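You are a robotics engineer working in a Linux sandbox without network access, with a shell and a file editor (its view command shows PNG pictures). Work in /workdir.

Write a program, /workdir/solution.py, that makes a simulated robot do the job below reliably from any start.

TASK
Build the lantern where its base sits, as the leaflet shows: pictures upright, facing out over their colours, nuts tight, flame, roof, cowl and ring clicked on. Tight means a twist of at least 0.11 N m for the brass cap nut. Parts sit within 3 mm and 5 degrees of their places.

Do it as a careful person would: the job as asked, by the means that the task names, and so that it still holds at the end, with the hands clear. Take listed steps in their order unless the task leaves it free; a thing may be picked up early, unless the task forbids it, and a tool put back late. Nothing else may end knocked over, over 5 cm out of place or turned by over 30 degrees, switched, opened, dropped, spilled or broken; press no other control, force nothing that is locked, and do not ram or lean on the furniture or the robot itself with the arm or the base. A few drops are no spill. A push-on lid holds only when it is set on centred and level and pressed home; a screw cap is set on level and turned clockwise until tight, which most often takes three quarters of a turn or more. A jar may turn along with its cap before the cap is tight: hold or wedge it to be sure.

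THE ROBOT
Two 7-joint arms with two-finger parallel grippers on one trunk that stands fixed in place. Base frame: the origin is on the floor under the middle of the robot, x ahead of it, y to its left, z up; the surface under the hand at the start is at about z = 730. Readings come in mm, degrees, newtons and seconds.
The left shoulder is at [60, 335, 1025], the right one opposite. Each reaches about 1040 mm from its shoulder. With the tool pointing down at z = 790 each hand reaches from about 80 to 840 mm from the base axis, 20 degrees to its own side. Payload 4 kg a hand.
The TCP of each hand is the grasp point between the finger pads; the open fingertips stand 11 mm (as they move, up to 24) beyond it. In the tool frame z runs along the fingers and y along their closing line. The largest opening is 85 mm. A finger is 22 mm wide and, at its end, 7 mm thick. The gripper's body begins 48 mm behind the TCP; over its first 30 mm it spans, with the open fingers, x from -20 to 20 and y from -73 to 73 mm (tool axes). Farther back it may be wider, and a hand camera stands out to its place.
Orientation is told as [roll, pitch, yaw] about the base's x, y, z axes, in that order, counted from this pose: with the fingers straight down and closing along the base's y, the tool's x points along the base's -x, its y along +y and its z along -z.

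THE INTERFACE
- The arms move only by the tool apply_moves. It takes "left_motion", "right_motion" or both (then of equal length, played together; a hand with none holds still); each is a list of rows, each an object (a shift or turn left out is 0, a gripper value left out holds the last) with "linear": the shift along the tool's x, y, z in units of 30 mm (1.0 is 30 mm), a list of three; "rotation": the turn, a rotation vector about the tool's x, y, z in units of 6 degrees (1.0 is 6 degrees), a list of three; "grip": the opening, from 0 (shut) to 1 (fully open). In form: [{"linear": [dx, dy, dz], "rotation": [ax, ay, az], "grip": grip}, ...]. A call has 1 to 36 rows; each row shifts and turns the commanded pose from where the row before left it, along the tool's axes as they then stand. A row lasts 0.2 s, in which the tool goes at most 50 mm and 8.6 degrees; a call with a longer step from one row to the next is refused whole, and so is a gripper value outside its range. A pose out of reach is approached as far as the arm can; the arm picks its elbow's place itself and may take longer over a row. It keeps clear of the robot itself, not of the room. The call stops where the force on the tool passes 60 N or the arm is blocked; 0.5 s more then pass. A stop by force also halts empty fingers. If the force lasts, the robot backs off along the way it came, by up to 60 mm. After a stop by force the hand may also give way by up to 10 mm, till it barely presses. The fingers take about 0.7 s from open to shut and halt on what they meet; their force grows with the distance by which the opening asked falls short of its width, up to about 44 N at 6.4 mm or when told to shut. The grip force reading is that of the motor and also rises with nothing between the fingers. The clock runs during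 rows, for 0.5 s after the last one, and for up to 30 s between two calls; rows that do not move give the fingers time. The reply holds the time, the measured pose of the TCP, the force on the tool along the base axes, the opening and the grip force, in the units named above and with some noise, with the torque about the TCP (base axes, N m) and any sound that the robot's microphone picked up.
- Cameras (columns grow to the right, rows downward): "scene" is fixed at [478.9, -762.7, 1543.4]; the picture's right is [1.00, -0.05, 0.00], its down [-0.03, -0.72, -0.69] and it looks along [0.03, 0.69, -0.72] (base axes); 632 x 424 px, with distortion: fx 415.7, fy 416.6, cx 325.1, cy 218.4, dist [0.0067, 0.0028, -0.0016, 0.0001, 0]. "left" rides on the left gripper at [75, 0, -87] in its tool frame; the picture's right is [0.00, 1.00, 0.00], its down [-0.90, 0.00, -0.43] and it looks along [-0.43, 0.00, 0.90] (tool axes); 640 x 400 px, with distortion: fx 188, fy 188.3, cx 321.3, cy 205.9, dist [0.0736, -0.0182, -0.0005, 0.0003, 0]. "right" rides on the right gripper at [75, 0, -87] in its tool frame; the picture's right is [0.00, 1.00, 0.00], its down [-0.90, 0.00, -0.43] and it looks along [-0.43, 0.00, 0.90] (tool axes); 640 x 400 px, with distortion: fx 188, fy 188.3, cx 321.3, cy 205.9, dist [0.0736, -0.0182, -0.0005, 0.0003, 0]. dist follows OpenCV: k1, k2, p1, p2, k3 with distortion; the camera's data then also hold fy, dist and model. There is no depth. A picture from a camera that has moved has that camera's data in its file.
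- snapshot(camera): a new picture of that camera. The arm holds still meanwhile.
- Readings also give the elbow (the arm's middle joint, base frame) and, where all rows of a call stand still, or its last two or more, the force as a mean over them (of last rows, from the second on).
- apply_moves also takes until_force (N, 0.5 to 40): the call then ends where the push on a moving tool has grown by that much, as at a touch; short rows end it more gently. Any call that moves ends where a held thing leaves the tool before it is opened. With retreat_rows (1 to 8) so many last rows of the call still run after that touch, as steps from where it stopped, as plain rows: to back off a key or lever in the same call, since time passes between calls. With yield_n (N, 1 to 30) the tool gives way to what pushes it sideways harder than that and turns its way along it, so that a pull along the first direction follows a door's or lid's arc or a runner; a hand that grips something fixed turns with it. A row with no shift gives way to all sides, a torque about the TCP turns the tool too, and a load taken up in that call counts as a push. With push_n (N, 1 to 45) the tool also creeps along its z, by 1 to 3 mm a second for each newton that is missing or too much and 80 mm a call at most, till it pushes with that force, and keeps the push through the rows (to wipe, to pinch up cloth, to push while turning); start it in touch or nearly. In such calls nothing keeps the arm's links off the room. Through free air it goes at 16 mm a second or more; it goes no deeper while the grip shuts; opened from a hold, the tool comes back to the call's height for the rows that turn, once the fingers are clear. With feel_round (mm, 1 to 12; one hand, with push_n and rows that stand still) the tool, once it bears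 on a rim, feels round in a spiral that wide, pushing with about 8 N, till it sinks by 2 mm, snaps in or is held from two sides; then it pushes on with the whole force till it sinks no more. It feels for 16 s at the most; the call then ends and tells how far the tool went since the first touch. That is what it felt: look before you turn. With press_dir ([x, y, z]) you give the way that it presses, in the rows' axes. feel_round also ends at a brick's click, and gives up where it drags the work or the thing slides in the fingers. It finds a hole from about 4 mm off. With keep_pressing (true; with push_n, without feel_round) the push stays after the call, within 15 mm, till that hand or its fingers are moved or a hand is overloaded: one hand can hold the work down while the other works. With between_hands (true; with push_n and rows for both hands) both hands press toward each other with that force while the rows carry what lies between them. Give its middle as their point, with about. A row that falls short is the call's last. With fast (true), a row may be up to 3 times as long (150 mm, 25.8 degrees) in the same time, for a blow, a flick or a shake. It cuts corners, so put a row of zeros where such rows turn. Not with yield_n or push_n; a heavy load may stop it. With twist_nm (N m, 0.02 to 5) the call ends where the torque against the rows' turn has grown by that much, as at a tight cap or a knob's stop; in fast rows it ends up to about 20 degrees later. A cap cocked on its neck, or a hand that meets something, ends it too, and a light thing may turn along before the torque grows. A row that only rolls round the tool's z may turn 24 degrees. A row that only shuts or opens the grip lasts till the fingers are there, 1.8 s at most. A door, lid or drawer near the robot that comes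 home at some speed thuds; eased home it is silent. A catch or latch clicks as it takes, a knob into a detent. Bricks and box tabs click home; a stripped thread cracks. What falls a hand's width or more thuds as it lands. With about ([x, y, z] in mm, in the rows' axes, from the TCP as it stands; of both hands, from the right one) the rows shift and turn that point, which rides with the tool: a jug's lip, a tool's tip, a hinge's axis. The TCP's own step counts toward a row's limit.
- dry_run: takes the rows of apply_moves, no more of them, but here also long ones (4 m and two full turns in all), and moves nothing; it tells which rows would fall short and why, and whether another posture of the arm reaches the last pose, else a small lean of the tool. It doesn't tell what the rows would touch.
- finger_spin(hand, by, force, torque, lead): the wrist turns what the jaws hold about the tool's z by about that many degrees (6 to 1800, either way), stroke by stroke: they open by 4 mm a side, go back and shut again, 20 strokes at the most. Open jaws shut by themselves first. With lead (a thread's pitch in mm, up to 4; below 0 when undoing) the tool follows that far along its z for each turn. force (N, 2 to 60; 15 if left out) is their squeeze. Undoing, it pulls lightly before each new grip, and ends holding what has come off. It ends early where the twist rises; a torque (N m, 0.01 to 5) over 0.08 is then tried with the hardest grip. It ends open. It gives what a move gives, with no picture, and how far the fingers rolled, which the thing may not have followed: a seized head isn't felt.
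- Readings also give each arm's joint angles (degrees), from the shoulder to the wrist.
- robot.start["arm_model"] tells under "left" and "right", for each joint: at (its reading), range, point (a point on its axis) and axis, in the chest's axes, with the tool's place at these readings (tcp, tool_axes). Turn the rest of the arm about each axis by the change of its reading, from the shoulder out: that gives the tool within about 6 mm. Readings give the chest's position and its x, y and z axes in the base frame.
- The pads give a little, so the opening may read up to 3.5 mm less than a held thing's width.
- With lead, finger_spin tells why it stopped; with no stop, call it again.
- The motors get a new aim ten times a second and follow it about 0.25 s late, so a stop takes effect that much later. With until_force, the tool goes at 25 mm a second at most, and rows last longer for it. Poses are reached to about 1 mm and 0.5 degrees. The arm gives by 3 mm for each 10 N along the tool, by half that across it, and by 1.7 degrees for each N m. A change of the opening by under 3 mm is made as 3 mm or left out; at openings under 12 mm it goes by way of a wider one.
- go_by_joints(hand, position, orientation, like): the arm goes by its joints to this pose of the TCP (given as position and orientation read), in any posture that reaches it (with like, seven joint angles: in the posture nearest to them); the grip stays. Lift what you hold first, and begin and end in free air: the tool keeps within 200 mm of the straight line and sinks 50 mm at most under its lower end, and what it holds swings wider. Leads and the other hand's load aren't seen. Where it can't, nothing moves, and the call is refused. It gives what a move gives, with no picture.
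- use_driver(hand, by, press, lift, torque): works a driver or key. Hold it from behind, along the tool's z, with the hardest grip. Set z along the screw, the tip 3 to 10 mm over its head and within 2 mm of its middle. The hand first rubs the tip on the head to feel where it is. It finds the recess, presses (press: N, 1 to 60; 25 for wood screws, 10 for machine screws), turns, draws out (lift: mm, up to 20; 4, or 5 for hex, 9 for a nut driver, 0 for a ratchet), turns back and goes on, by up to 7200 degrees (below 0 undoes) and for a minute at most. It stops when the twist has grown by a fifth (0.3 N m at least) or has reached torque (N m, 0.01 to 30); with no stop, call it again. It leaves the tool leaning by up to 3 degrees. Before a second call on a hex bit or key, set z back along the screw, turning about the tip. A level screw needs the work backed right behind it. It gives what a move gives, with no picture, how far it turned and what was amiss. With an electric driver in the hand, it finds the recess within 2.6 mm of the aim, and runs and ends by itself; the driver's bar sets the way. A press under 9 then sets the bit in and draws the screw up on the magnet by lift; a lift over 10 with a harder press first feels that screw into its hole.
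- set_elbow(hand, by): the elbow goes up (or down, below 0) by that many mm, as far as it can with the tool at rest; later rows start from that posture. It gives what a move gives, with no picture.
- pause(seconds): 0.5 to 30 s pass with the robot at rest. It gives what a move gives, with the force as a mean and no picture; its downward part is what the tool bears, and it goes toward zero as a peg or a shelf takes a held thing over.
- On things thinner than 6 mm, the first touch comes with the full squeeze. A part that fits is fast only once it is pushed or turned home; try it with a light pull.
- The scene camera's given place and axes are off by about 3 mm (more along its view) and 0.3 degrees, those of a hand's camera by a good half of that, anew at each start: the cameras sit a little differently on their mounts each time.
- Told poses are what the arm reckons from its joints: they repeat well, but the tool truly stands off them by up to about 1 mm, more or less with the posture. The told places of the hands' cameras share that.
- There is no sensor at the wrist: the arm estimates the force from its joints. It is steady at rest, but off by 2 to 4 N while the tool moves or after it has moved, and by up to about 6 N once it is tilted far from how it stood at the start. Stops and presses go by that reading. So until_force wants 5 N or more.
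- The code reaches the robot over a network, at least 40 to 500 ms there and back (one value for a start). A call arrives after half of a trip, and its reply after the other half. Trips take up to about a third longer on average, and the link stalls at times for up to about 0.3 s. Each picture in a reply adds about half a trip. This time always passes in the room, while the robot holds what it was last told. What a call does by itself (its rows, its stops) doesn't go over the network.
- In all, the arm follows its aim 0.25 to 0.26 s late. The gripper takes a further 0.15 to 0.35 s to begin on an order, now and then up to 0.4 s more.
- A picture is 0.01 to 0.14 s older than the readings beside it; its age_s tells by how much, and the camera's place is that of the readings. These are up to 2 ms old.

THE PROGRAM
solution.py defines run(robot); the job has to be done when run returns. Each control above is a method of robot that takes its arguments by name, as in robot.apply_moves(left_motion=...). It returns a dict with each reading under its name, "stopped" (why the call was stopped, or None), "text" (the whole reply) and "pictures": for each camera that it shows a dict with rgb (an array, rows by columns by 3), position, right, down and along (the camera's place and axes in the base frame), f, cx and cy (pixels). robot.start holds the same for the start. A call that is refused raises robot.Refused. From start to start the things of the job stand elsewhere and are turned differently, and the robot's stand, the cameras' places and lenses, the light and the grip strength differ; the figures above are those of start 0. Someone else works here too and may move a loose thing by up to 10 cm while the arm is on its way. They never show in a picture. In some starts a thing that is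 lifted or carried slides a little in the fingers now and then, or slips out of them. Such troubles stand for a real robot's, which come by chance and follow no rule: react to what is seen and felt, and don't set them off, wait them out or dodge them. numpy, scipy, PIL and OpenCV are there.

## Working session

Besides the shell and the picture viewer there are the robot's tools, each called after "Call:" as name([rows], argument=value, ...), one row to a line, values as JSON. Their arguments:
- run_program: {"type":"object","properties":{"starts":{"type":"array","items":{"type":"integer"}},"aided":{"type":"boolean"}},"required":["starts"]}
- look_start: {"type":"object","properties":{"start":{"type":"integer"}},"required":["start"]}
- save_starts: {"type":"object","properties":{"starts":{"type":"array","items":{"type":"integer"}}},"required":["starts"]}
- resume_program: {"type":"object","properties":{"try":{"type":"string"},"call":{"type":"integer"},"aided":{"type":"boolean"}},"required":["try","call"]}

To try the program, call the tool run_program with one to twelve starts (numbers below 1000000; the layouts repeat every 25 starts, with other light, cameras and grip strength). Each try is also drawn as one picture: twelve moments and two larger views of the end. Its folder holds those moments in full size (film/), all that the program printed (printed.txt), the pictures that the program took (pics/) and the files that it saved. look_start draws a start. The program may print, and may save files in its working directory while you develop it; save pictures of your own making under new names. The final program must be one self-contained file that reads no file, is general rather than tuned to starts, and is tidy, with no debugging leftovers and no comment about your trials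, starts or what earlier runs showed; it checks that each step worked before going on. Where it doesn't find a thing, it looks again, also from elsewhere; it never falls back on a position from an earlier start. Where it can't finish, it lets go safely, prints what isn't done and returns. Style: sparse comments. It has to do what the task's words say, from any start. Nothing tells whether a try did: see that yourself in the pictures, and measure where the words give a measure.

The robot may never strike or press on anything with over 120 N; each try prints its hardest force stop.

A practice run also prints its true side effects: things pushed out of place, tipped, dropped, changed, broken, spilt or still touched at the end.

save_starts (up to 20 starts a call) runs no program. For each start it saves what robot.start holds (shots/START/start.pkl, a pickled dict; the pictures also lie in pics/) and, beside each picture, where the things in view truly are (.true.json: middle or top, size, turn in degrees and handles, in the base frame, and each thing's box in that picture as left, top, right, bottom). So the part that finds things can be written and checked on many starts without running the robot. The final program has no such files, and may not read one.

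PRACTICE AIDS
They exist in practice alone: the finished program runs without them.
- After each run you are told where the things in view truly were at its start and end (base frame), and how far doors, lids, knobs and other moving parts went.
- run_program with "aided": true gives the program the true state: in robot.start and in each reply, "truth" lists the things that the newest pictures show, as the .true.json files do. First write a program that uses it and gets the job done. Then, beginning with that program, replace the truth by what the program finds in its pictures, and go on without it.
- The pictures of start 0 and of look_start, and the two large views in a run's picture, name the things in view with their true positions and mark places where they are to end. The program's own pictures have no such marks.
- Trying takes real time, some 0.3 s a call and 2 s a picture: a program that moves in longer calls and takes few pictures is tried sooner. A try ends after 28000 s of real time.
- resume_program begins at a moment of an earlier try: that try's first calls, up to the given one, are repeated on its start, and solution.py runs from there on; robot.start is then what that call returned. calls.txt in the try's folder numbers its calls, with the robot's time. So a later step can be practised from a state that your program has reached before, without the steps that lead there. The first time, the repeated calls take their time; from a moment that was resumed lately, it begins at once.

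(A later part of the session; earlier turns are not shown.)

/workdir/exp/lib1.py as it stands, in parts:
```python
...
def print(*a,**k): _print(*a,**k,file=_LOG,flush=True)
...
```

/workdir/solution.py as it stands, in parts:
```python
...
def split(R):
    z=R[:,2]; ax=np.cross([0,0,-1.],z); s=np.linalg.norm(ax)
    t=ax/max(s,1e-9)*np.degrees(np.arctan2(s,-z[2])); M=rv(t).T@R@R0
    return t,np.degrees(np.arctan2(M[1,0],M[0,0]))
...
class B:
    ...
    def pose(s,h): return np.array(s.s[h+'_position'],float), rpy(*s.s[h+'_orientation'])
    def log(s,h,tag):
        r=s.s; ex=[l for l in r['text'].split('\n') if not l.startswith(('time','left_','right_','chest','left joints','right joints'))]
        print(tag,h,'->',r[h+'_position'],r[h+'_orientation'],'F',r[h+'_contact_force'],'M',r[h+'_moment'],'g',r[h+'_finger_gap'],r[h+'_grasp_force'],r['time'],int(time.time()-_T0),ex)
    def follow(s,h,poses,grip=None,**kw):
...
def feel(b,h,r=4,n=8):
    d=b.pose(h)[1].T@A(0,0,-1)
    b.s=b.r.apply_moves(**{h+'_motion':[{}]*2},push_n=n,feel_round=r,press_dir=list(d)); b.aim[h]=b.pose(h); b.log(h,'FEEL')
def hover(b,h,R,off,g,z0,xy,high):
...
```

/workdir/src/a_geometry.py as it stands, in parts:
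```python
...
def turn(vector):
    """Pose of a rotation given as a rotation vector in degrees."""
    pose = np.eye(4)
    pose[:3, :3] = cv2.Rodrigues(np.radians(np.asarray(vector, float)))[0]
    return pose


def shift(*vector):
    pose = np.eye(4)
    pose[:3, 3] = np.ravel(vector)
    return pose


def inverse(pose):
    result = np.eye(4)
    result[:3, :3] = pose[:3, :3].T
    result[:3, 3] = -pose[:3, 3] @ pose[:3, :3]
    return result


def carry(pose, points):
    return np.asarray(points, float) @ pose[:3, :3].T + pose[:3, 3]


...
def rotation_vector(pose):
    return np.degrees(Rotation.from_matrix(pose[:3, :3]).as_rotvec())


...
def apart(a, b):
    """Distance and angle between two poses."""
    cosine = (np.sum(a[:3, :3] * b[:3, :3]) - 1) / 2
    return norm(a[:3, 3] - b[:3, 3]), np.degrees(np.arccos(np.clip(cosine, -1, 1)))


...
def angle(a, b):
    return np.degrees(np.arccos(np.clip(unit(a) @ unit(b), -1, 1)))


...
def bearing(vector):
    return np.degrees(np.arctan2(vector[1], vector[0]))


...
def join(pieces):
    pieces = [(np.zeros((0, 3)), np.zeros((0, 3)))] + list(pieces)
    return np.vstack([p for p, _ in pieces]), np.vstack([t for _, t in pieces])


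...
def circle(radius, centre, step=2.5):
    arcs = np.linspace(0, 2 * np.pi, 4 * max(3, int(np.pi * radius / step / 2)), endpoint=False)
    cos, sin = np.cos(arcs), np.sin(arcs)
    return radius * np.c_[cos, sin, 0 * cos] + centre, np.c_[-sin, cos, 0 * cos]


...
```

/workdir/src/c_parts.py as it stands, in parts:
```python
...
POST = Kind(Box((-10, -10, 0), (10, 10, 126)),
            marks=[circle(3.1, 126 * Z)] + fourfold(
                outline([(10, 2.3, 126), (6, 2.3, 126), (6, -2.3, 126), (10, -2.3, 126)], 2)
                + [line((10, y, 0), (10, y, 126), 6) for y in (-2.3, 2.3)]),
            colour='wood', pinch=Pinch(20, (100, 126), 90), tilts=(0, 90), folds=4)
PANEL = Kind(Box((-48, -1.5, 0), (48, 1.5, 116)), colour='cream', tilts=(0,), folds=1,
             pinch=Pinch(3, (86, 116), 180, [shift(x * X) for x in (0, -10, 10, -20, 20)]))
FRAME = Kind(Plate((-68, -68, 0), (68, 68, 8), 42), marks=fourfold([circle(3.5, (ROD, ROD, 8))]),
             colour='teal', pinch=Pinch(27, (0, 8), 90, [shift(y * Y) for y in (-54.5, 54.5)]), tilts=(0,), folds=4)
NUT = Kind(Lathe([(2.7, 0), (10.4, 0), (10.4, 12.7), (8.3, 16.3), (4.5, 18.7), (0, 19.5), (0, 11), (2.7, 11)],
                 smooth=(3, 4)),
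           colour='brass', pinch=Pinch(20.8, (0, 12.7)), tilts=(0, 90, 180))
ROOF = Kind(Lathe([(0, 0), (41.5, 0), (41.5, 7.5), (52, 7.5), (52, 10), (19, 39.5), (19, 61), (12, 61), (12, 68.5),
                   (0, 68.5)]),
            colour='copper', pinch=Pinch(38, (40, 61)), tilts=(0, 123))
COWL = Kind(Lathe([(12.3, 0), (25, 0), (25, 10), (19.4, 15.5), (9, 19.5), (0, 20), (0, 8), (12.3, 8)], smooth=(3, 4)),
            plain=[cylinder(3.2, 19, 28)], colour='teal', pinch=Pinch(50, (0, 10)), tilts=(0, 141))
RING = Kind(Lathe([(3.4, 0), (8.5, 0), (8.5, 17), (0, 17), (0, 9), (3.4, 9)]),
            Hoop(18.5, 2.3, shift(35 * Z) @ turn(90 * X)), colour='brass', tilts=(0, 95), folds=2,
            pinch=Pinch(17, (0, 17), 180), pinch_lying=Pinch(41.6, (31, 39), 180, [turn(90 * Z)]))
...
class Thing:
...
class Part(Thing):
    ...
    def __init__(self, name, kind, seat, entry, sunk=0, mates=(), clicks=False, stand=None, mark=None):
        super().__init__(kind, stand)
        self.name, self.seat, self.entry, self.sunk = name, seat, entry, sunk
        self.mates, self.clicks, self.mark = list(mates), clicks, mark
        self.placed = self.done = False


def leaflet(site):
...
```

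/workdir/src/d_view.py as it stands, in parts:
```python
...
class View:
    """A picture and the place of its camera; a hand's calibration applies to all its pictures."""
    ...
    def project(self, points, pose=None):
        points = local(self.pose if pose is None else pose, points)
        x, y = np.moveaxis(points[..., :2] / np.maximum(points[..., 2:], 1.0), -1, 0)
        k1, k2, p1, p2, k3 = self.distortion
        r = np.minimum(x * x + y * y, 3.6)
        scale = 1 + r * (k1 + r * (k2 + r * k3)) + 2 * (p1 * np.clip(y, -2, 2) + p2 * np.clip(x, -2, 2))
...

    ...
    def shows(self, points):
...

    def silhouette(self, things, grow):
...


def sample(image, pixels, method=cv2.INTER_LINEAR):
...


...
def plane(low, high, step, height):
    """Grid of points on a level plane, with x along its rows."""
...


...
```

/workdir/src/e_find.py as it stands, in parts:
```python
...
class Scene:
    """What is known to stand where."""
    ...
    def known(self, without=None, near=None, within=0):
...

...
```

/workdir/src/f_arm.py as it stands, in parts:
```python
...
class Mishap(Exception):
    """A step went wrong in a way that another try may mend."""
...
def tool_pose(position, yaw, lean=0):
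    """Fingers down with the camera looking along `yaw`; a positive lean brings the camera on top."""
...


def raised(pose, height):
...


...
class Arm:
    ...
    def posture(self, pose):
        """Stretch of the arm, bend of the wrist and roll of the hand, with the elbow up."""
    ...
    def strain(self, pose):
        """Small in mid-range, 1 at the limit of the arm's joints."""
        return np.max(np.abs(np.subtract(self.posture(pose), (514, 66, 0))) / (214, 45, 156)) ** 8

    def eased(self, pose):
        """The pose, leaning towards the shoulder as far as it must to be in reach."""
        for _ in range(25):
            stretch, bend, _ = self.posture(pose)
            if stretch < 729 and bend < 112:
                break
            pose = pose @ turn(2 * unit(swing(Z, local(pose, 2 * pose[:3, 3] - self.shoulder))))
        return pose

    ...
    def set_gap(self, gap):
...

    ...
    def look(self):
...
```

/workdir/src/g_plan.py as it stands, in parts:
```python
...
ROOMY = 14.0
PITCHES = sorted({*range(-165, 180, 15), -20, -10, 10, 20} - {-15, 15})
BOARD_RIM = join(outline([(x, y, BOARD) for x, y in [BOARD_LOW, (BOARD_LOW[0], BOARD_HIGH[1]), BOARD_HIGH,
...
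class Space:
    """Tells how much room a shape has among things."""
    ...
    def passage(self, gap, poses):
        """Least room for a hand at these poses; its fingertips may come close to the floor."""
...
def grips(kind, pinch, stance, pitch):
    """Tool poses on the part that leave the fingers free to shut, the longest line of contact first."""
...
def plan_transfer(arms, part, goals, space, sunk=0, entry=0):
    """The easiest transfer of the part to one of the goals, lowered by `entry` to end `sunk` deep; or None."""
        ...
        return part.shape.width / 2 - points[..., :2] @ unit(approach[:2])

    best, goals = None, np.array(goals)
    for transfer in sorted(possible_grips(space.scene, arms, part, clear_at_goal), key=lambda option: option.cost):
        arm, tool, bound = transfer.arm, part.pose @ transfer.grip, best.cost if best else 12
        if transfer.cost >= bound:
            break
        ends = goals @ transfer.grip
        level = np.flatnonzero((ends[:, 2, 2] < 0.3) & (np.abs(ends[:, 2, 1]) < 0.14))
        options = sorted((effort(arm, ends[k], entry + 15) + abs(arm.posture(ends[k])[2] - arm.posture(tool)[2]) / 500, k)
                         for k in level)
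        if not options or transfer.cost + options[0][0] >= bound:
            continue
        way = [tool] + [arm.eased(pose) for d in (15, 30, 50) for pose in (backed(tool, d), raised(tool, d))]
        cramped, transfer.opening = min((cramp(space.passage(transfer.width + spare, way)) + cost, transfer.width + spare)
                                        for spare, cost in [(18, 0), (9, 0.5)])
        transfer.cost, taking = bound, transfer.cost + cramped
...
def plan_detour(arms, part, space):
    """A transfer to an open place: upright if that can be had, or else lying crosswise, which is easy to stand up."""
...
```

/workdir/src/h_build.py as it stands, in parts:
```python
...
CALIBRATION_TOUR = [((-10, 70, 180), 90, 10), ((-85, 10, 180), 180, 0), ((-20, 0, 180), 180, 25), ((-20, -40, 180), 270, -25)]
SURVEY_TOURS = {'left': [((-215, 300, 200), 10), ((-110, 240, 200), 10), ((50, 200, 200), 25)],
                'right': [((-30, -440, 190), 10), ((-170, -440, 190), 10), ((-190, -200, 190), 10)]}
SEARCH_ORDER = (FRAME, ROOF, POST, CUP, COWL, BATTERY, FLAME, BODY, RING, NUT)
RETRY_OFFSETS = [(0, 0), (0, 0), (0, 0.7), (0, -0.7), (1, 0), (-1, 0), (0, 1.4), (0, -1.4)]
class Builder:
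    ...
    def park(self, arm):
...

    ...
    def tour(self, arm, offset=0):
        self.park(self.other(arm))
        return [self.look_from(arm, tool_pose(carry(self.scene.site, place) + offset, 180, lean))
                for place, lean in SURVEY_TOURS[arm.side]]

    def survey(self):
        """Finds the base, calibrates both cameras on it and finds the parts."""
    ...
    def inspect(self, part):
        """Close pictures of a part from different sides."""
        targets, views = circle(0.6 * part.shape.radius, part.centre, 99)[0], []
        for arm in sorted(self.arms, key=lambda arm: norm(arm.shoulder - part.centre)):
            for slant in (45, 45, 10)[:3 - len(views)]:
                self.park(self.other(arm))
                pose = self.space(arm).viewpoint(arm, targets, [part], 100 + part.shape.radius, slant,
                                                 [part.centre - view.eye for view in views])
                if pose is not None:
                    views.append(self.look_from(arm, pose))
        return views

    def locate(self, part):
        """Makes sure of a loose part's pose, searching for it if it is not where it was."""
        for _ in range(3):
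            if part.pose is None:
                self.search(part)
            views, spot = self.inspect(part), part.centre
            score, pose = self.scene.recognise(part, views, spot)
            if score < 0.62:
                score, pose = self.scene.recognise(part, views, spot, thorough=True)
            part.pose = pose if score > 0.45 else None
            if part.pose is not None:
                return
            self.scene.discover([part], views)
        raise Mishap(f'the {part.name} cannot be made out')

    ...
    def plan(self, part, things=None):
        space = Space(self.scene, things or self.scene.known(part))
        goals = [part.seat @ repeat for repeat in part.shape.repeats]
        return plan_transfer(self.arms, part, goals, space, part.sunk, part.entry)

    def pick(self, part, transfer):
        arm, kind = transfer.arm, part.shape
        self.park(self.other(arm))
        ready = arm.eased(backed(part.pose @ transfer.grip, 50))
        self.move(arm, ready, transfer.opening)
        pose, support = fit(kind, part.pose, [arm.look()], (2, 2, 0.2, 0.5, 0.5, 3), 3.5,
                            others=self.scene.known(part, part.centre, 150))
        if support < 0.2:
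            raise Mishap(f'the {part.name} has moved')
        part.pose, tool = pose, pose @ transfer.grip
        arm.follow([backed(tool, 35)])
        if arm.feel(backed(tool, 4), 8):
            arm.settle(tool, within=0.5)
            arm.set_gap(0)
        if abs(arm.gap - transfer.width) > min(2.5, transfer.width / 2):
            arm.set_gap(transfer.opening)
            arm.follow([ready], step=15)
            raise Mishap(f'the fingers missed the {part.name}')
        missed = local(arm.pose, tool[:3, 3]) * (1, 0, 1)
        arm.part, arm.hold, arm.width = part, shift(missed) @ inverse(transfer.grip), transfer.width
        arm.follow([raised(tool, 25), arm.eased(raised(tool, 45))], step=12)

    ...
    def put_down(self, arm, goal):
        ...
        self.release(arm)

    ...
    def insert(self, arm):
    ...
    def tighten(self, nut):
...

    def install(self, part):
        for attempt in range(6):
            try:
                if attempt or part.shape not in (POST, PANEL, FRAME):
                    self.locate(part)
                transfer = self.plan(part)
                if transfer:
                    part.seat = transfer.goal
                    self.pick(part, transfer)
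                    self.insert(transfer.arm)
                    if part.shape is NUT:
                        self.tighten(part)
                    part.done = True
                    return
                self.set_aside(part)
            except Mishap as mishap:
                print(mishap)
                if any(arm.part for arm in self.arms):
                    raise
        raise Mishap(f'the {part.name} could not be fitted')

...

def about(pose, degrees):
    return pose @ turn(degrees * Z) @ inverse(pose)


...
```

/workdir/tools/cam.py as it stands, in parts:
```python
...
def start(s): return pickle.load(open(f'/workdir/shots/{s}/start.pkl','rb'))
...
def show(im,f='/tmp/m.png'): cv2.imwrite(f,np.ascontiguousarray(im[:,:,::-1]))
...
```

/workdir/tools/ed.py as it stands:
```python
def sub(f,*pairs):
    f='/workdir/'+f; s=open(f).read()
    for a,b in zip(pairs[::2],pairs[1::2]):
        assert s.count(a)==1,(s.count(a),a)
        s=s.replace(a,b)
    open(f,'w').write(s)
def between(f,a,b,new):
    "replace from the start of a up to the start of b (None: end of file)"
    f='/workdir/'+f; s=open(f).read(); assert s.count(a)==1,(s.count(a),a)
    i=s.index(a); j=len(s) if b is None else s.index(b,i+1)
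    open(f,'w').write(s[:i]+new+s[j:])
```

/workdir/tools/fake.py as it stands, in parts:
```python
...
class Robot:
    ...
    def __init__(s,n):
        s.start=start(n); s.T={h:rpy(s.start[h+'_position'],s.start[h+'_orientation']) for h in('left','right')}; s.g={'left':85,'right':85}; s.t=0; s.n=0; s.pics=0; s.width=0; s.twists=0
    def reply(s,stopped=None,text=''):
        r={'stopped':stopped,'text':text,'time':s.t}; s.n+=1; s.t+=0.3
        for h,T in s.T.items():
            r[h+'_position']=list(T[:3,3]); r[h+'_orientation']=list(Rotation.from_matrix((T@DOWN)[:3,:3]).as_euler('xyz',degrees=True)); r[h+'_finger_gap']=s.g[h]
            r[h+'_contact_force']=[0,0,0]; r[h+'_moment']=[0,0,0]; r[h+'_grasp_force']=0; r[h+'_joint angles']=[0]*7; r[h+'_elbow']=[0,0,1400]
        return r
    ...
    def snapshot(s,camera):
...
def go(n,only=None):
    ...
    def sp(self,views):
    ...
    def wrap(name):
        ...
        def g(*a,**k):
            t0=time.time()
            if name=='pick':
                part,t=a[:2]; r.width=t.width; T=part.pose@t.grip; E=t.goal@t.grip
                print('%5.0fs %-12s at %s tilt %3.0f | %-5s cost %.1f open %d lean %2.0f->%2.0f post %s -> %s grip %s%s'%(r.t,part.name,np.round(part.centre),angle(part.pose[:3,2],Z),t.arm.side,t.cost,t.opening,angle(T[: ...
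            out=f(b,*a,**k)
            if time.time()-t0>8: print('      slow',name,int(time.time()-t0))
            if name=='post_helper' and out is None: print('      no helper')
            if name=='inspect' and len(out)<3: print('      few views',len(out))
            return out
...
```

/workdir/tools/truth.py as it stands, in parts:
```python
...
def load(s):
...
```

```bash
cd /workdir && cat tools/truth.py; cat > /tmp/t2.py <<'E'
import json,glob
Y0={1:-100,23:-100,7:-50,8:-50,2:50,4:50,5:50,9:50,19:100,22:100}
for s in range(25):
    d={}
    for f in glob.glob(f'/workdir/shots/{s}/pics/*.true.json')+glob.glob(f'/workdir/shots/{s}/*.true.json'):
        j=json.load(open(f)); j=j if isinstance(j,list) else j.get('things',j)
        for t in j:
            if 'panel' in t['name']: d[t['name'][:4]]=(t['centre'][0],t['centre'][1]-Y0.get(s,0),t['yaw'])
    print(s,sorted(d.items()))
E
python /tmp/t2.py | awk '{ $1=""; print }' | sort | uniq -c
cat > /tmp/t1.py <<'E'
import sys; sys.path.insert(0,'/workdir/tools')
from fake import *
r=Robot(8)
site=shift(660,-125,759); b=Builder(r); sc=b.scene=Scene(site)
P=sc.parts
for p in P[:8]: p.pose=p.seat
i=9;k=1;a=b.arms[0]; sp=Space(sc,sc.jig+[Thing(p.shape,p.seat) for p in P[:i]]+[Thing(PANEL,site@RACKS[j]) for j in (0,3)])
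print(a.shoulder)
for st in range(5):
  for spin,pitch in (0,-40),(180,40),(180,45),(180,50),(180,55):
        ps,w=grips(PANEL,PANEL.pinch,st,pitch); g=turn(spin*Z)@ps[0]; T=site@RACKS[k]@g; E=P[i].seat@g
        print(spin,pitch,g[:3,3],round(w[0]),np.round(a.posture(T)),np.round(a.posture(raised(E,133))),round(sp.passage(21,[T]),1),round(sp.passage(13,[E]),1))
print([start(s)['chest position'] for s in range(25)])
E
python /tmp/t1.py
```

```text
import json,glob,sys
def load(s):
    seen={}
    for c in ['scene','left','right']:
        d=json.load(open(f'/workdir/shots/{s}/pics/000_{c}.true.json'))
        for t in d['things']:
            seen[(t['name'],tuple(t.get('centre',t.get('top',[]))))]=t
    return list(seen.values())
if __name__=='__main__':
    for s in sys.argv[1:]:
        print('start',s, json.load(open(f'/workdir/shots/{s}/pics/000_scene.json'))['position'])
        for t in sorted(load(s),key=lambda t:t['name']):
            print('  ',t['name'],*[v for k,v in t.items() if k not in('name','box')])
     25  [('flow', (665.0, 165.0, -90.0)), ('leaf', (665.0, 280.0, -90.0)), ('sun ', (560.0, 165.0, -90.0)), ('wave', (560.0, 280.0, -90.0))]
[  59.83  335.48 1025.  ]
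0 -40 [ -6.46   0.   108.7 ] 24 [620.  84. -43.] [735.  88. 115.] -3.9 1.4
180 40 [ -6.46   0.   108.7 ] 24 [620.  84. 137.] [735.  88. -65.] 18.5 1.4
180 45 [ -8.52   0.   109.52] 22 [631.  89. 138.] [722.  79. -74.] 10.5 -3.1
180 50 [ -9.35   0.   110.15] 21 [642.  94. 139.] [711.  75. -80.] 3.0 -5.4
180 55 [ -9.87   0.   107.91] 19 [652.  98. 139.] [701.  72. -87.] -6.3 -7.4
0 -40 [-16.46   0.   108.7 ] 24 [626.  86. -43.] [731.  85. 112.] -4.1 -2.3
180 40 [  3.54  -0.   108.7 ] 24 [614.  83. 137.] [738.  89. -63.] 18.5 4.1
180 45 [  1.48  -0.   109.52] 22 [625.  88. 138.] [726.  79. -72.] 10.5 -0.1
180 50 [  0.65  -0.   110.15] 21 [636.  92. 139.] [714.  75. -79.] 2.7 -3.5
180 55 [  0.13  -0.   107.91] 19 [646.  97. 139.] [704.  72. -86.] -6.1 -9.2
0 -40 [  3.54   0.   108.7 ] 24 [614.  83. -43.] [738.  89. 117.] -3.7 4.1
180 40 [-16.46   0.   108.7 ] 24 [626.  86. 137.] [731.  85. -68.] 16.9 -2.3
180 45 [-18.52   0.   109.52] 22 [637.  90. 138.] [719.  78. -75.] 10.5 -2.4
180 50 [-19.35   0.   110.15] 21 [648.  95. 138.] [708.  74. -81.] 3.2 -2.5
180 55 [-19.87   0.   107.91] 19 [659.  99. 139.] [698.  72. -88.] -6.4 -4.3
0 -40 [-26.46   0.   108.7 ] 24 [632.  87. -43.] [728.  83. 110.] -4.2 -3.5
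180 40 [ 13.54  -0.   108.7 ] 24 [608.  82. 137.] [742.  89. -62.] 18.5 7.6
180 45 [ 11.48  -0.   109.52] 22 [619.  87. 138.] [729.  80. -70.] 10.5 5.2
180 50 [ 10.65  -0.   110.15] 21 [630.  91. 139.] [718.  75. -77.] 2.5 -0.6
180 55 [ 10.13  -0.   107.91] 19 [640.  95. 140.] [707.  72. -84.] -5.9 -8.5
0 -40 [ 13.54   0.   108.7 ] 24 [608.  82. -43.] [742.  89. 118.] -3.6 7.6
180 40 [-26.46   0.   108.7 ] 24 [632.  87. 137.] [728.  83. -70.] 11.5 -3.5
180 45 [-28.52   0.   109.52] 22 [644.  92. 138.] [716.  78. -77.] 9.7 -4.2
180 50 [-29.35   0.   110.15] 21 [655.  96. 138.] [706.  75. -83.] 2.9 -4.2
180 55 [-29.87   0.   107.91] 19 [665. 101. 138.] [696.  72. -89.] -6.1 -5.9
[[-0.1, -0.1, 1024.7], [0.1, -0.1, 1024.9], [-0.2, -0.1, 1024.8], [-0.1, -0.0, 1024.7], [-0.0, 0.2, 1024.8], [-0.2, -0.0, 1024.7], [0.0, 0.1, 1025.0], [-0.0, 0.1, 1024.8], [-0.0, 0.1, 1025.0], [0.0, 0.0, 1024.7], [0.0, -0.0, 1024.9], [0.1, -0.0, 1024.7], [-0.1, 0.1, 1024.8], [0.0, -0.0, 1024.8], [0.1, 0.1, 1025.0], [-0.2, 0.0, 1024.9], [-0.0, -0.1, 1024.9], [0.1, -0.1, 1024.9], [-0.0, -0.1, 1025.0], [-0.1, 0.1, 1024.9], [0.3, -0.1, 1024.8], [-0.0, 0.0, 1024.7], [-0.1, -0.0, 1024.7], [-0.0, 0.1, 1024.9], [0.0, 0.0, 1024.7]]
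```

```bash
cd /workdir && cat > /tmp/e.py <<'E'
import sys; sys.path.insert(0,'/workdir/tools')
from ed import *
between('src/h_build.py','SURVEY_TOURS =','SEARCH_ORDER','''SURVEY_TOURS = {'left': [((-190, 110, 180), 90, 0), ((-200, 260, 180), 90, 10), ((-100, 400, 180), 120, 15),
                         ((60, 240, 190), 180, 30), ((80, 60, 190), 180, 35)],
                'right': [((80, -130, 180), 180, 35), ((30, -450, 160), 180, 20), ((-130, -450, 160), 180, 10),
                          ((-190, -300, 160), 270, 0), ((-190, -130, 170), 270, 0)]}
''')
sub('src/h_build.py',"+ offset, 180, lean))\n                for place, lean in SURVEY","+ offset, yaw, lean))\n                for place, yaw, lean in SURVEY")
sub('src/f_arm.py',"(514, 66, 0))) / (214, 45, 156)","(515, 66, 0))) / (216, 45, 156)","stretch < 729","stretch < 731")
sub('src/g_plan.py',"PITCHES = sorted({*range(-165, 180, 15), -20, -10, 10, 20} - {-15, 15})","PITCHES = [sign * pitch for pitch in (0, 10, 20, 30, 37, 45, *range(60, 180, 15)) for sign in (-1, 1)][1:]")
E
python /tmp/e.py; cat > /tmp/t1.py <<'E'
import sys; sys.path.insert(0,'/workdir/tools')
from fake import *
from truth import load
r=Robot(0); site=shift(660,-25,759); b=r.b=Builder(r); sc=b.scene=Scene(site)
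for p,k in zip(sc.parts[8:12],(2,1,0,3)): p.pose=site@RACKS[k]
g=plane((400,-700),(900,600),4,745); S=[]
for a in b.arms:
    P=[tool_pose(site[:3,3]+np.multiply(p,(1,a.sign,1)),y*a.sign,l) for p,y,l in CALIBRATION_TOUR]+[tool_pose(carry(site,p),y,l) for p,y,l in SURVEY_TOURS[a.side]]
    for T in P:
        print(a.side,[np.round(a.posture(shift(0,y,0)@T)) for y in(-100,0,100)])
        r.T[a.side]=a.eased(T); a.reply=r.reply(); v=a.look()
        S.append(v.shows(g)*(sample(v.silhouette(sc.known(),1),v.project(g))<0.5)*188/norm(g-v.eye,axis=2))
S=np.sort(S,0); im=np.dstack([S[-1],S[-2],S[-3]]); im=np.clip(im*330,0,255).astype(np.uint8)
for s in range(25):
    for t in load(s):
        cv2.circle(im,(int((t['centre'][0]-400)/4),int((t['centre'][1]-Y0.get(s,0)+700)/4)),1,(0,0,255),-1)
show(cv2.resize(im.transpose(1,0,2)[::-1,::-1],None,fx=2.5,fy=2.5))
E
python /tmp/t1.py
```

```text
left [array([714.,  87., -60.]), array([672.,  78., -70.]), array([644.,  74., -80.])]
left [array([720.,  94.,  41.]), array([662.,  80.,  34.]), array([615.,  72.,  26.])]
left [array([672.,  62.,  52.]), array([608.,  50.,  49.]), array([554.,  41.,  42.])]
left [array([715.,  77., 120.]), array([669.,  69., 108.]), array([635.,  67.,  97.])]
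left [array([584.,  68., -49.]), array([530.,  62., -59.]), array([491.,  59., -70.])]
left [array([479.,  54., -76.]), array([458.,  55., -90.]), array([ 459.,   58., -104.])]
left [array([507.,  53., -70.]), array([519.,  57., -82.]), array([548.,  63., -92.])]
left [array([584.,  39.,  36.]), array([554.,  33.,  22.]), array([541.,  30.,   4.])]
left [array([667.,  51.,  51.]), array([612.,  40.,  48.]), array([569.,  31.,  39.])]
right [array([638.,  74.,  84.]), array([659.,  76.,  75.]), array([694.,  82.,  65.])]
right [array([598.,  70., -21.]), array([639.,  76., -30.]), array([691.,  86., -38.])]
right [array([535.,  38., -36.]), array([582.,  46., -46.]), array([640.,  56., -51.])]
right [array([626.,  68., -92.]), array([ 652.,   68., -102.]), array([ 692.,   72., -114.])]
right [array([538.,  23., -20.]), array([562.,  28., -38.]), array([602.,  37., -47.])]
right [array([608.,  50.,  30.]), array([576.,  44.,  19.]), array([560.,  41.,   6.])]
right [array([522.,  50.,  34.]), array([485.,  46.,  21.]), array([466.,  44.,   6.])]
right [array([469.,  54., 102.]), array([461.,  54.,  89.]), array([473.,  55.,  75.])]
right [array([472.,  56.,  79.]), array([498.,  58.,  66.]), array([543.,  63.,  56.])]
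```

View /tmp/m.png

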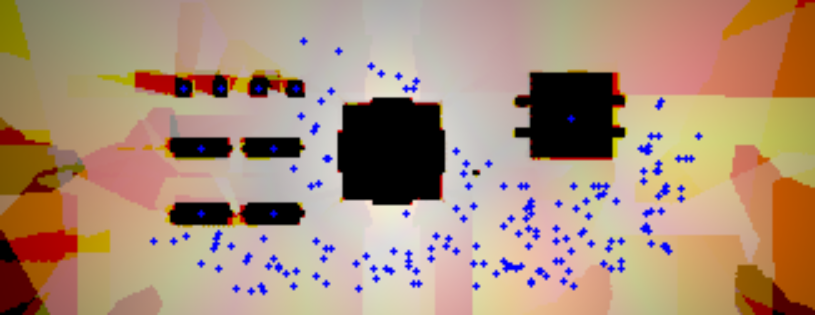

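```bash
cd /workdir && mkdir -p dev && cat > /tmp/e.py <<'E'
import sys; sys.path.insert(0,'/workdir/tools')
from ed import *
between('src/h_build.py','    def install(self, part):','def about(','''    def recover(self):
        """Puts back what a hand still holds and brings both hands clear."""
        for arm in sorted(self.arms, key=lambda arm: arm.part is not None):
            arm.aim = arm.pose
            if arm.part:
                arm.feel(arm.eased(raised(arm.aim, 15)), 5)
                self.put_down(arm, arm.part.origin)
            self.park(arm)

    def set_aside(self, part):
        transfer = plan_detour(self.arms, part, Space(self.scene, self.scene.known(part)))
        if not transfer:
            raise Mishap(f'the {part.name} cannot be reached')
        self.pick(part, transfer)
        self.put_down(transfer.arm, transfer.goal)

    def clear_ahead(self, part):
        """Moves a part out while it can be had, if the lantern would hem it in by the time it is due."""
        index = self.scene.parts.index(part)
        built = [Thing(earlier.shape, earlier.seat) for earlier in self.scene.parts[:index]]
        things = self.scene.jig + built + [later for later in self.scene.parts[index + 1:] if later.pose is not None]
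        if part.pose is not None and apart(part.pose, self.scene.site)[0] < 220:
            transfer = self.plan(part, things) or plan_detour(self.arms, part, Space(self.scene, things))
            if not transfer or transfer.cost > 6:
                self.locate(part)
                self.set_aside(part)

    def install(self, part):
        while not part.placed:
            if part.origin is not None or part.pose is None or part.shape not in (POST, PANEL, FRAME):
                self.locate(part)
            part.origin, transfer = part.pose, self.plan(part)
            if transfer:
                part.seat = transfer.goal
                self.pick(part, transfer)
                self.insert(transfer.arm)
            elif part.detours < 6:
                part.detours += 1
                self.set_aside(part)
            else:
                raise Mishap(f'the {part.name} offers no grip')
        if part.shape is NUT:
            self.tighten(part)
        part.done = True

    def persist(self, step, part, tries=5):
        for attempt in range(tries):
            try:
                if attempt:
                    self.recover()
                return step(part)
            except Mishap as mishap:
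                print(f'Trouble: {mishap}.')
        raise Mishap(f'the {part.name} could not be fitted')

    def build(self):
        self.survey()
        for part in self.scene.parts:
            if part.shape in (NUT, ROOF, COWL, RING):
                self.persist(self.clear_ahead, part)
        for part in self.scene.parts:
            self.persist(self.install, part)
        for arm in self.arms:
            self.park(arm)


''')
sub('src/h_build.py',"        part.pose, tool = pose, pose @ transfer.grip\n","        part.pose, part.origin, tool = pose, pose, pose @ transfer.grip\n")
sub('src/c_parts.py',"        self.placed = self.done = False\n","        self.placed = self.done = False\n        self.origin, self.detours = None, 0\n")
E
python /tmp/e.py
cat > dev/log.py <<'E'


# ================================================================ development logging (not in the final program)
import os, pickle, time, traceback, sys
np.set_printoptions(precision=1, suppress=True, linewidth=200)
_T0 = time.time(); _LOG = open('log.txt', 'w'); _say = print
_START = int(os.getcwd().split('start')[-1]) if 'start' in os.getcwd() else -1
_S = {'b': None, 'n': 0, 't': 0, 'stack': [], 'truth': []}
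def print(*a):
    _say('%6.1f' % _S['t'], *a, file=_LOG, flush=True)
_KN = {id(v): k for k, v in list(globals().items()) if isinstance(v, Kind)}
def _pz(pose): return '%s t%.1f@%.0f' % (pose[:3, 3], angle(pose[:3, 2], Z), bearing(pose[:3, 2]))
def _truth(part):
    tt = [t for t in _S['truth'] or [] if part.name in t['name'] and 'centre' in t]
    if not tt or part.pose is None: return ''
    t = min(tt, key=lambda t: norm(t['centre'] - part.centre))
    return 'TRUE-est %s tilt %s/%.1f yaw %s' % (t['centre'] - part.centre, t.get('tilt'), angle(part.pose[:3, 2], Z), t.get('yaw'))
_call = Arm.call
def _logged_call(self, control, **k):
    before = self.reply
    try:
        return _call(self, control, **k)
    finally:
        r, h = self.reply, self.side
        if r is not before:
            _S['t'] = r['time']; _S['truth'] = r.get('truth')
            ex = [l for l in r['text'].split('\n') if l and not l.startswith(('time', 'left_', 'right_', 'chest', 'left joints', 'right joints'))]
            rows = k.get(h + '_motion', [])
            o = {a: b for a, b in k.items() if a not in (h + '_motion', 'press_dir', 'position', 'orientation', 'like', 'hand')}
            print('   ', h[0], '/'.join(_S['stack'][-1:]), len(rows) or control, o or '', self.pose[:3, 3], np.array(r[h + '_orientation']), 'F', np.array(r[h + '_contact_force']),
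                  'M', r[h + '_moment'], 'g', r[h + '_finger_gap'], r[h + '_grasp_force'], 'q', np.round(r[h + '_joint angles']).astype(int), *ex)
Arm.call = _logged_call
def _look(self):
    r = self.robot.snapshot(camera=self.side); p = dict(r['pictures'][self.side]); v = View(p, self)
    _S['t'] = r['time']; _S['truth'] = r.get('truth'); _S['n'] += 1; v.n = _S['n']; sc = _S['b'].scene
    p['rgb'] = cv2.imencode('.png', p['rgb'], [cv2.IMWRITE_PNG_COMPRESSION, 1])[1]
    os.makedirs('v', exist_ok=True)
    pickle.dump(dict(picture=p, side=self.side, pose=self.pose, gap=self.gap, bias=self.bias, mount=self.mount, grey=self.grey, truth=r.get('truth'), tag=list(_S['stack']),
                     site=sc and sc.site, poses=sc and [q.pose for q in sc.parts], seats=sc and [q.seat for q in sc.parts], time=r['time'],
                     arms=[(a.pose, a.gap, a.part and sc.parts.index(a.part), a.hold) for a in _S['b'].arms]), open('v/%d.pkl' % v.n, 'wb'))
    print('    look', v.n, self.side[0], '/'.join(_S['stack']))
    return v
Arm.look = _look
_fit = fit
def fit(shape, pose, views, *a, **k):
    out = _fit(shape, pose, views, *a, **k)
    if _S['stack'] and _S['stack'][-1] not in ('recognise',):
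        print('  fit', _KN.get(id(shape)), [v.n for v in views], 'sup %.2f' % out[1], 'd', out[0][:3, 3] - pose[:3, 3], 'rot', rotation_vector(out[0] @ inverse(pose)), '->', _pz(out[0]), 'off', *[v.offset for v in views if v.offset.any()])
        pickle.dump((_KN.get(id(shape)), [(v.n, v.pose) for v in views], pose, out, list(_S['stack'])), open('fits.pkl', 'ab'))
    return out
def _wrap(cls, name, after=None):
    if not hasattr(cls, name): return
    f = getattr(cls, name)
    def g(self, *a, **k):
        _S['stack'].append(name); t0 = time.process_time()
        try:
            out = f(self, *a, **k)
        finally:
            _S['stack'].pop()
        if after: after(self, out, time.process_time() - t0, *a, **k)
        return out
    setattr(cls, name, g)
def _rec(self, out, dt, part, views, spot, *a, **k):
    print('  recognise', part.name, [v.n for v in views], spot, k or '', 'score %.2f' % out[0], carry(out[1], part.shape.centre), 'tilt %.0f' % angle(out[1][:3, 2], Z), 'cpu %.0f' % dt)
    pickle.dump((_KN.get(id(part.shape)), [(v.n, v.pose) for v in views], spot, out[::-1], _S['stack'] + ['recognise']), open('fits.pkl', 'ab'))
def _surv(self, out, dt):
    print('SITE', _pz(self.scene.site), 'yaw %.2f' % bearing(self.scene.site[:3, 0]), [(a.bias, a.mount[:3, 3]) for a in self.arms], 'cpu %.0f' % dt)
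    for p in self.scene.parts: print('FOUND', p.name, None if p.pose is None else '%s %.0f' % (p.centre, angle(p.pose[:3, 2], Z)))
def _pick(self, out, dt, part, t):
    print('PICKED', part.name, t.arm.side, 'cost %.1f' % t.cost, 'open', t.opening, 'lean %.0f->%.0f' % (angle((part.origin @ t.grip)[:3, 2], -Z), angle((t.goal @ t.grip)[:3, 2], -Z)), _truth(part))
def _sight(self, out, dt, arm, *a, **k):
    print('SIGHT', arm.part.name, 'part', _pz(arm.part.pose), 'seat', _pz(out), 'yaw %.1f/%.1f' % (bearing(arm.part.pose[:3, 0]), bearing(out[:3, 0])), _truth(arm.part))
_wrap(Scene, 'recognise', _rec); _wrap(Builder, 'survey', _surv); _wrap(Builder, 'pick', _pick); _wrap(Builder, 'sight', _sight)
_wrap(Builder, 'locate', lambda s, o, dt, part, *a: print('LOCATED', part.name, part.centre, 'cpu %.0f' % dt, _truth(part)))
_wrap(Builder, 'lower', lambda s, o, dt, arm, *a: print('LOWERED', arm.part.name, 'proud %.1f' % o, _truth(arm.part)))
_wrap(Builder, 'install', lambda s, o, dt, part: print('DONE', part.name, 'real %d' % (time.time() - _T0), _truth(part)))
for _n in 'calibrate tour search inspect release put_down post_helper insert tighten recover set_aside park move click verify'.split(): _wrap(Builder, _n)
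_persist = Builder.persist
def _go_on(self, step, part, **k):
    try:
        return _persist(self, step, part, **k)
    except Exception as e:
        print('GAVE UP', part.name, e if isinstance(e, Mishap) else traceback.format_exc()); _say('GAVE UP', part.name)
        _S['fails'] = _S.get('fails', 0) + 1
        if _S['fails'] > GO_ON: raise Mishap('too many')
        try: self.recover()
        except Mishap as m:
            print('recover failed', m)
            for a in self.arms:
                a.part = None; a.aim = a.pose; a.set_gap(a.gap + 12); a.follow([a.eased(raised(a.aim, max(0, 1000 - a.aim[2, 3])))])
GO_ON = 4
Builder.persist = _go_on
_init = Builder.__init__
def _new(self, robot):
    _S['b'] = self; _init(self, robot)
Builder.__init__ = _new
E
cat > tools/mk.sh <<'E'
#!/bin/bash
cd /workdir; cat src/*.py dev/log.py "$@" > solution.py; python -m py_compile solution.py && wc -l solution.py
E
chmod +x tools/mk.sh; tools/mk.sh
export OMP_NUM_THREADS=1; (python tools/fake.py 1 2 4 5 6 8 > /tmp/f1.txt 2>&1 &) ; timeout 550 python tools/fake.py 9 10 12 19 22 23 > /tmp/f2.txt 2>&1; sleep 20; cat /tmp/f1.txt /tmp/f2.txt | grep -v "no helper" | awk '!/ cost [0-3]\./' | uniq | cut -c1-200
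```

```text
1687 solution.py
Trouble: the right hand has no clear way.
STOP the cap nut could not be fitted
start 1 sim 219 calls 81 pics 35 cpu 99
      slow plan 11
  674s top frame    at [ 715. -260.  755.] tilt   0 | right cost 4.1 open 45 lean 10->10 post [604.  43.  -2.] -> [650.  64. -31.] grip [ -1. -54.  15.]
 1508s ring         at [ 503. -112.  746.] tilt  95 | right cost 5.4 open 59 lean 20->75 post [600.  70. -20.] -> [ 461.   57. -149.] grip [ 0. 20. 35.]
start 2 sim 1550 calls 730 pics 116 cpu 51
  192s battery      at [ 533. -383.  743.] tilt  90 | right cost 5.1 open 44 lean 21->75 post [573.  65. -71.] -> [593.  91. 155.] grip [ 5. 20. 29.] DETOUR [ 540. -265.  739.]
   strain right [445.  13.  18.]
   strain right [447.   9.  28.]
   strain right [450.   6.  55.]
   strain right [454.   6.  97.]
   strain right [460.  10. 119.]
   strain right [466.  14. 127.]
  708s top frame    at [ 715. -260.  755.] tilt   0 | right cost 4.1 open 45 lean 10->10 post [602.  43.  -2.] -> [648.  64. -31.] grip [ -1. -54.  15.]
  903s cap nut      at [438. 248. 740.] tilt  90 | left  cost 4.2 open 38 lean  0->90 post [391.  24.   4.] -> [589.  85.  34.] grip [ 0. 16.  9.]
/workdir/src/f_arm.py:100: UserWarning: Gimbal lock detected. Setting third angle to zero since it is not possible to uniquely determine all angles.
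  self.reply = getattr(self.robot, control)(**arguments)
/workdir/src/f_arm.py:172: UserWarning: Gimbal lock detected. Setting third angle to zero since it is not possible to uniquely determine all angles.
  return View(self.robot.snapshot(camera=self.side)['pictures'][self.side], self)
 1543s ring         at [ 510. -425.  738.] tilt  95 | right cost 4.6 open 59 lean  5->90 post [468.  35. 112.] -> [453.  77.  18.] grip [ 0. 18. 34.]
   strain right [312.  14. -12.]
   strain right [318.  13.   6.]
start 4 sim 1595 calls 753 pics 120 cpu 54
Trouble: the candle body cannot be reached.
STOP the candle body could not be fitted
start 5 sim 195 calls 97 pics 40 cpu 11
Trouble: the ring cannot be reached.
STOP the ring could not be fitted
start 6 sim 180 calls 76 pics 35 cpu 20
  701s top frame    at [ 715. -360.  755.] tilt   0 | right cost 4.0 open 45 lean  0-> 0 post [666.  65.   7.] -> [661.  75. -19.] grip [ -0. -54.  14.]
Trouble: the candle cup cannot be reached.
STOP the candle cup could not be fitted
start 9 sim 159 calls 77 pics 35 cpu 50
  100s cap nut      at [787. -82. 749.] tilt   0 | right cost 4.6 open 29 lean 10->10 post [728.  75.  29.] -> [513.  37.  75.] grip [ 2.  2. 27.] DETOUR [ 590. -275.  739.]
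  669s top frame    at [ 715. -310.  755.] tilt   0 | right cost 4.0 open 45 lean  0-> 0 post [660.  64.   3.] -> [678.  78. -23.] grip [ -0. -54.  14.]
Trouble: the cap nut cannot be reached.
STOP the cap nut could not be fitted
start 10 sim 762 calls 371 pics 91 cpu 57
  685s top frame    at [ 715. -310.  755.] tilt   0 | right cost 4.0 open 45 lean  0-> 0 post [661.  64.   3.] -> [678.  79. -23.] grip [ -0. -54.  14.]
 1465s cowl         at [457. -51. 749.] tilt   5 | right cost 4.1 open 68 lean  5-> 0 post [ 466.   29. -125.] -> [ 720.   96. -132.] grip [ 1. -3. 23.]
 1520s ring         at [543.  61. 747.] tilt  95 | right cost 4.5 open 59 lean 50->45 post [380.  44.  -1.] -> [518.  33. -81.] grip [ 0. 18. 43.]
   strain right [314.  14.  -8.]
   strain right [309.  14.   6.]
   strain right [405.   9. -31.]
   strain right [423.   5. -89.]
   strain right [ 429.    4. -105.]
   strain right [ 434.    4. -126.]
   strain right [ 439.    5. -144.]
   strain right [ 444.    6. -153.]
   strain right [ 450.    8. -156.]
   strain right [ 455.   10. -156.]
   strain right [ 460.   12. -153.]
   strain right [ 465.   13. -150.]
start 12 sim 1569 calls 748 pics 119 cpu 43
Trouble: the ring cannot be reached.
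STOP the ring could not be fitted
start 19 sim 187 calls 77 pics 35 cpu 9
  710s top frame    at [ 715. -210.  755.] tilt   0 | right cost 4.3 open 45 lean 10->10 post [608.  44.  -8.] -> [675.  69. -35.] grip [ -1. -54.  15.]
 1554s ring         at [ 510. -375.  738.] tilt  95 | right cost 4.9 open 59 lean  5->90 post [460.  33. 107.] -> [495.  75.  24.] grip [ 0. 18. 34.]
/workdir/src/f_arm.py:100: UserWarning: Gimbal lock detected. Setting third angle to zero since it is not possible to uniquely determine all angles.
  self.reply = getattr(self.robot, control)(**arguments)
/workdir/src/f_arm.py:172: UserWarning: Gimbal lock detected. Setting third angle to zero since it is not possible to uniquely determine all angles.
  return View(self.robot.snapshot(camera=self.side)['pictures'][self.side], self)
start 22 sim 1604 calls 752 pics 119 cpu 56
  660s top frame    at [ 715. -410.  755.] tilt   0 | right cost 4.0 open 45 lean  0-> 0 post [674.  67.  11.] -> [648.  73. -14.] grip [ -0. -54.  14.]
 1195s cap nut      at [ 444. -180.  741.] tilt  90 | right cost 4.4 open 38 lean  0->90 post [422.  28. -24.] -> [368.  94.  -4.] grip [ 0. 15.  9.]
   strain right [260.  82. -41.]
   strain right [250.  78. -46.]
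   strain right [242.  75. -50.]
   strain right [235.  71. -54.]
   strain right [230.  66. -57.]
   strain right [227.  61. -60.]
   strain right [226.  55. -63.]
   strain right [227.  49. -66.]
   strain right [229.  43. -69.]
   strain right [234.  36. -71.]
   strain right [240.  30. -73.]
   strain right [247.  23. -74.]
   strain right [256.  17. -73.]
   strain right [266.  10. -68.]
   strain right [276.   5. -43.]
   strain right [287.   5.  23.]
   strain right [299.  10.  49.]
 1496s ring         at [ 543. -304.  747.] tilt  95 | right cost 4.7 open 59 lean  5->90 post [464.  30. -41.] -> [349.  85.   3.] grip [ 0. 17. 31.]
   strain right [265.  69. -29.]
   strain right [261.  65. -34.]
   strain right [258.  60. -38.]
   strain right [256.  55. -42.]
   strain right [256.  50. -46.]
   strain right [257.  44. -49.]
   strain right [259.  38. -53.]
   strain right [263.  33. -56.]
   strain right [287.  10. -57.]
   strain right [294.   6. -40.]
   strain right [303.   4.  18.]
   strain right [312.   7.  54.]
   strain right [321.  12.  62.]
start 23 sim 1550 calls 728 pics 115 cpu 38
```

```bash
cd /workdir && cat > /tmp/e.py <<'E'
import sys; sys.path.insert(0,'/workdir/tools')
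from ed import *
sub('src/h_build.py',"        return plan_transfer(self.arms, part, goals, space, part.sunk, part.entry)","        return plan_transfer(self.arms, part, goals, space, part.sunk, part.entry) if part.pose[2, 2] > 0.8 else None",
"""                self.locate(part)
                self.set_aside(part)

    def install""","""                self.locate(part)
                if plan_detour(self.arms, part, Space(self.scene, self.scene.known(part))):
                    self.set_aside(part)

    def install""")
sub('src/g_plan.py',"ends[:, 2, 2] < 0.3","ends[:, 2, 2] < -0.4")
E
python /tmp/e.py; tools/mk.sh; export OMP_NUM_THREADS=1; (python tools/fake.py 2 4 > /tmp/f1.txt 2>&1 &) ; timeout 550 python tools/fake.py 22 23 > /tmp/f2.txt 2>&1; sleep 20; cat /tmp/f1.txt /tmp/f2.txt | grep -v "no helper" | awk '!/ cost [0-3]\./ || /DETOUR/' | uniq | cut -c1-200
```

```text
1688 solution.py
      slow plan 10
  255s flame top    at [ 526. -205.  759.] tilt  89 | right cost 2.9 open 56 lean 29->60 post [580.  70.  34.] -> [619.  89. 149.] grip [ 0. 13. 22.] DETOUR [ 540. -265.  739.]
  674s top frame    at [ 715. -260.  755.] tilt   0 | right cost 4.1 open 45 lean 10->10 post [604.  43.  -2.] -> [650.  64. -31.] grip [ -1. -54.  15.]
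 1508s ring         at [ 503. -112.  746.] tilt  95 | right cost 5.9 open 59 lean 35->60 post [668.  93. -19.] -> [673.  99. 141.] grip [ 0. 20. 38.] DETOUR [ 540. -115.  739.]
start 2 sim 1598 calls 749 pics 120 cpu 42
  192s battery      at [ 533. -383.  743.] tilt  90 | right cost 1.1 open 44 lean 15->15 post [474.  37.  65.] -> [546.  49.  64.] grip [ 0. 15. 18.] DETOUR [519. -62. 752.]
  231s battery      at [530. -85. 752.] tilt  90 | right cost 2.4 open 44 lean 30->60 post [550.  56. 129.] -> [518.  72.  25.] grip [ 0. 15. 40.] DETOUR [ 540. -265.  739.]
  314s flame top    at [460.  49. 762.] tilt  89 | right cost 2.9 open 56 lean 52->37 post [471.  52.  32.] -> [510.  36. 123.] grip [ 0.  5. 26.] DETOUR [520.  75. 739.]
   strain right [445.  13.  18.]
   strain right [447.   9.  28.]
   strain right [450.   6.  55.]
   strain right [454.   6.  97.]
   strain right [460.  10. 119.]
   strain right [466.  14. 127.]
  745s top frame    at [ 715. -260.  755.] tilt   0 | right cost 4.1 open 45 lean 10->10 post [602.  43.  -2.] -> [648.  64. -31.] grip [ -1. -54.  15.]
  940s cap nut      at [438. 248. 740.] tilt  90 | left  cost 1.8 open 38 lean 30->30 post [552.  71.   2.] -> [535.  55.  48.] grip [ 0. 17.  1.] DETOUR [524. 124. 749.]
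  978s cap nut      at [520. 115. 749.] tilt  90 | left  cost 1.1 open 38 lean  0-> 0 post [514.  41. -90.] -> [514.  41. -90.] grip [ 0. 16.  6.] DETOUR [524. 124. 749.]
 1013s cap nut      at [520. 115. 749.] tilt  90 | left  cost 1.1 open 38 lean  0-> 0 post [514.  41. -90.] -> [514.  41. -90.] grip [ 0. 16.  6.] DETOUR [524. 124. 749.]
 1050s cap nut      at [520. 115. 749.] tilt  90 | left  cost 1.1 open 38 lean  0-> 0 post [514.  41. -90.] -> [514.  41. -90.] grip [ 0. 16.  6.] DETOUR [524. 124. 749.]
 1088s cap nut      at [520. 115. 749.] tilt  90 | left  cost 1.1 open 38 lean  0-> 0 post [514.  41. -90.] -> [514.  41. -90.] grip [ 0. 16.  6.] DETOUR [524. 124. 749.]
 1125s cap nut      at [520. 115. 749.] tilt  90 | left  cost 1.1 open 38 lean  0-> 0 post [514.  41. -90.] -> [514.  41. -90.] grip [ 0. 16.  6.] DETOUR [524. 124. 749.]
Trouble: the cap nut offers no grip.
STOP the cap nut could not be fitted
start 4 sim 1240 calls 584 pics 127 cpu 46
  107s cap nut      at [780.  66. 750.] tilt   1 | left  cost 2.6 open 38 lean 10->10 post [724.  73. -18.] -> [589.  43. -41.] grip [ 2. -1. 27.] DETOUR [560. -45. 739.]
  286s flame top    at [ 511. -142.  758.] tilt  90 | left  cost 3.7 open 56 lean 45->45 post [647.  69. -58.] -> [ 663.   60. -109.] grip [ 0.  8. 25.] DETOUR [ 550. -215.  739.]
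  710s top frame    at [ 715. -210.  755.] tilt   0 | right cost 4.3 open 45 lean 10->10 post [608.  44.  -8.] -> [675.  69. -35.] grip [ -1. -54.  15.]
 1554s ring         at [ 510. -375.  738.] tilt  95 | right cost 5.1 open 59 lean 35->60 post [508.  57. -35.] -> [672.  95. 136.] grip [ 0. 19. 39.] DETOUR [ 610. -205.  739.]
start 22 sim 1632 calls 770 pics 123 cpu 48
  246s flame top    at [ 642. -244.  758.] tilt  90 | right cost 2.3 open 56 lean 45->45 post [580.  62. 132.] -> [461.  48.  31.] grip [ 0.  8. 25.] DETOUR [ 570. -405.  739.]
  660s top frame    at [ 715. -410.  755.] tilt   0 | right cost 4.0 open 45 lean  0-> 0 post [674.  67.  11.] -> [648.  73. -14.] grip [ -0. -54.  14.]
 1195s cap nut      at [ 444. -180.  741.] tilt  90 | right cost 2.5 open 38 lean  0-> 0 post [423.  28. -24.] -> [560.  47. -60.] grip [ 0. 16.  8.] DETOUR [ 614. -394.  749.]
 1229s cap nut      at [ 610. -385.  749.] tilt  90 | right cost 1.0 open 38 lean  0-> 0 post [561.  47. -59.] -> [552.  46. -58.] grip [ 0. 16.  6.] DETOUR [ 604. -404.  749.]
 1263s cap nut      at [ 600. -395.  749.] tilt  90 | right cost 1.0 open 38 lean  0-> 0 post [552.  46. -58.] -> [552.  46. -58.] grip [ 0. 16.  6.] DETOUR [ 604. -404.  749.]
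 1298s cap nut      at [ 600. -395.  749.] tilt  90 | right cost 1.0 open 38 lean  0-> 0 post [552.  46. -58.] -> [552.  46. -58.] grip [ 0. 16.  6.] DETOUR [ 604. -404.  749.]
 1332s cap nut      at [ 600. -395.  749.] tilt  90 | right cost 1.0 open 38 lean  0-> 0 post [552.  46. -58.] -> [552.  46. -58.] grip [ 0. 16.  6.] DETOUR [ 604. -404.  749.]
 1367s cap nut      at [ 600. -395.  749.] tilt  90 | right cost 1.0 open 38 lean  0-> 0 post [552.  46. -58.] -> [552.  46. -58.] grip [ 0. 16.  6.] DETOUR [ 604. -404.  749.]
Trouble: the cap nut offers no grip.
STOP the cap nut could not be fitted
start 23 sim 1482 calls 707 pics 130 cpu 34
```

```bash
cd /workdir && cat > /tmp/e.py <<'E'
import sys; sys.path.insert(0,'/workdir/tools')
from ed import *
sub('src/h_build.py',"if part.pose[2, 2] > 0.8 else None","if part.pose[2, 2] > 0.8 or part.shape is NUT else None")
E
python /tmp/e.py; tools/mk.sh
```

```text
1688 solution.py
```

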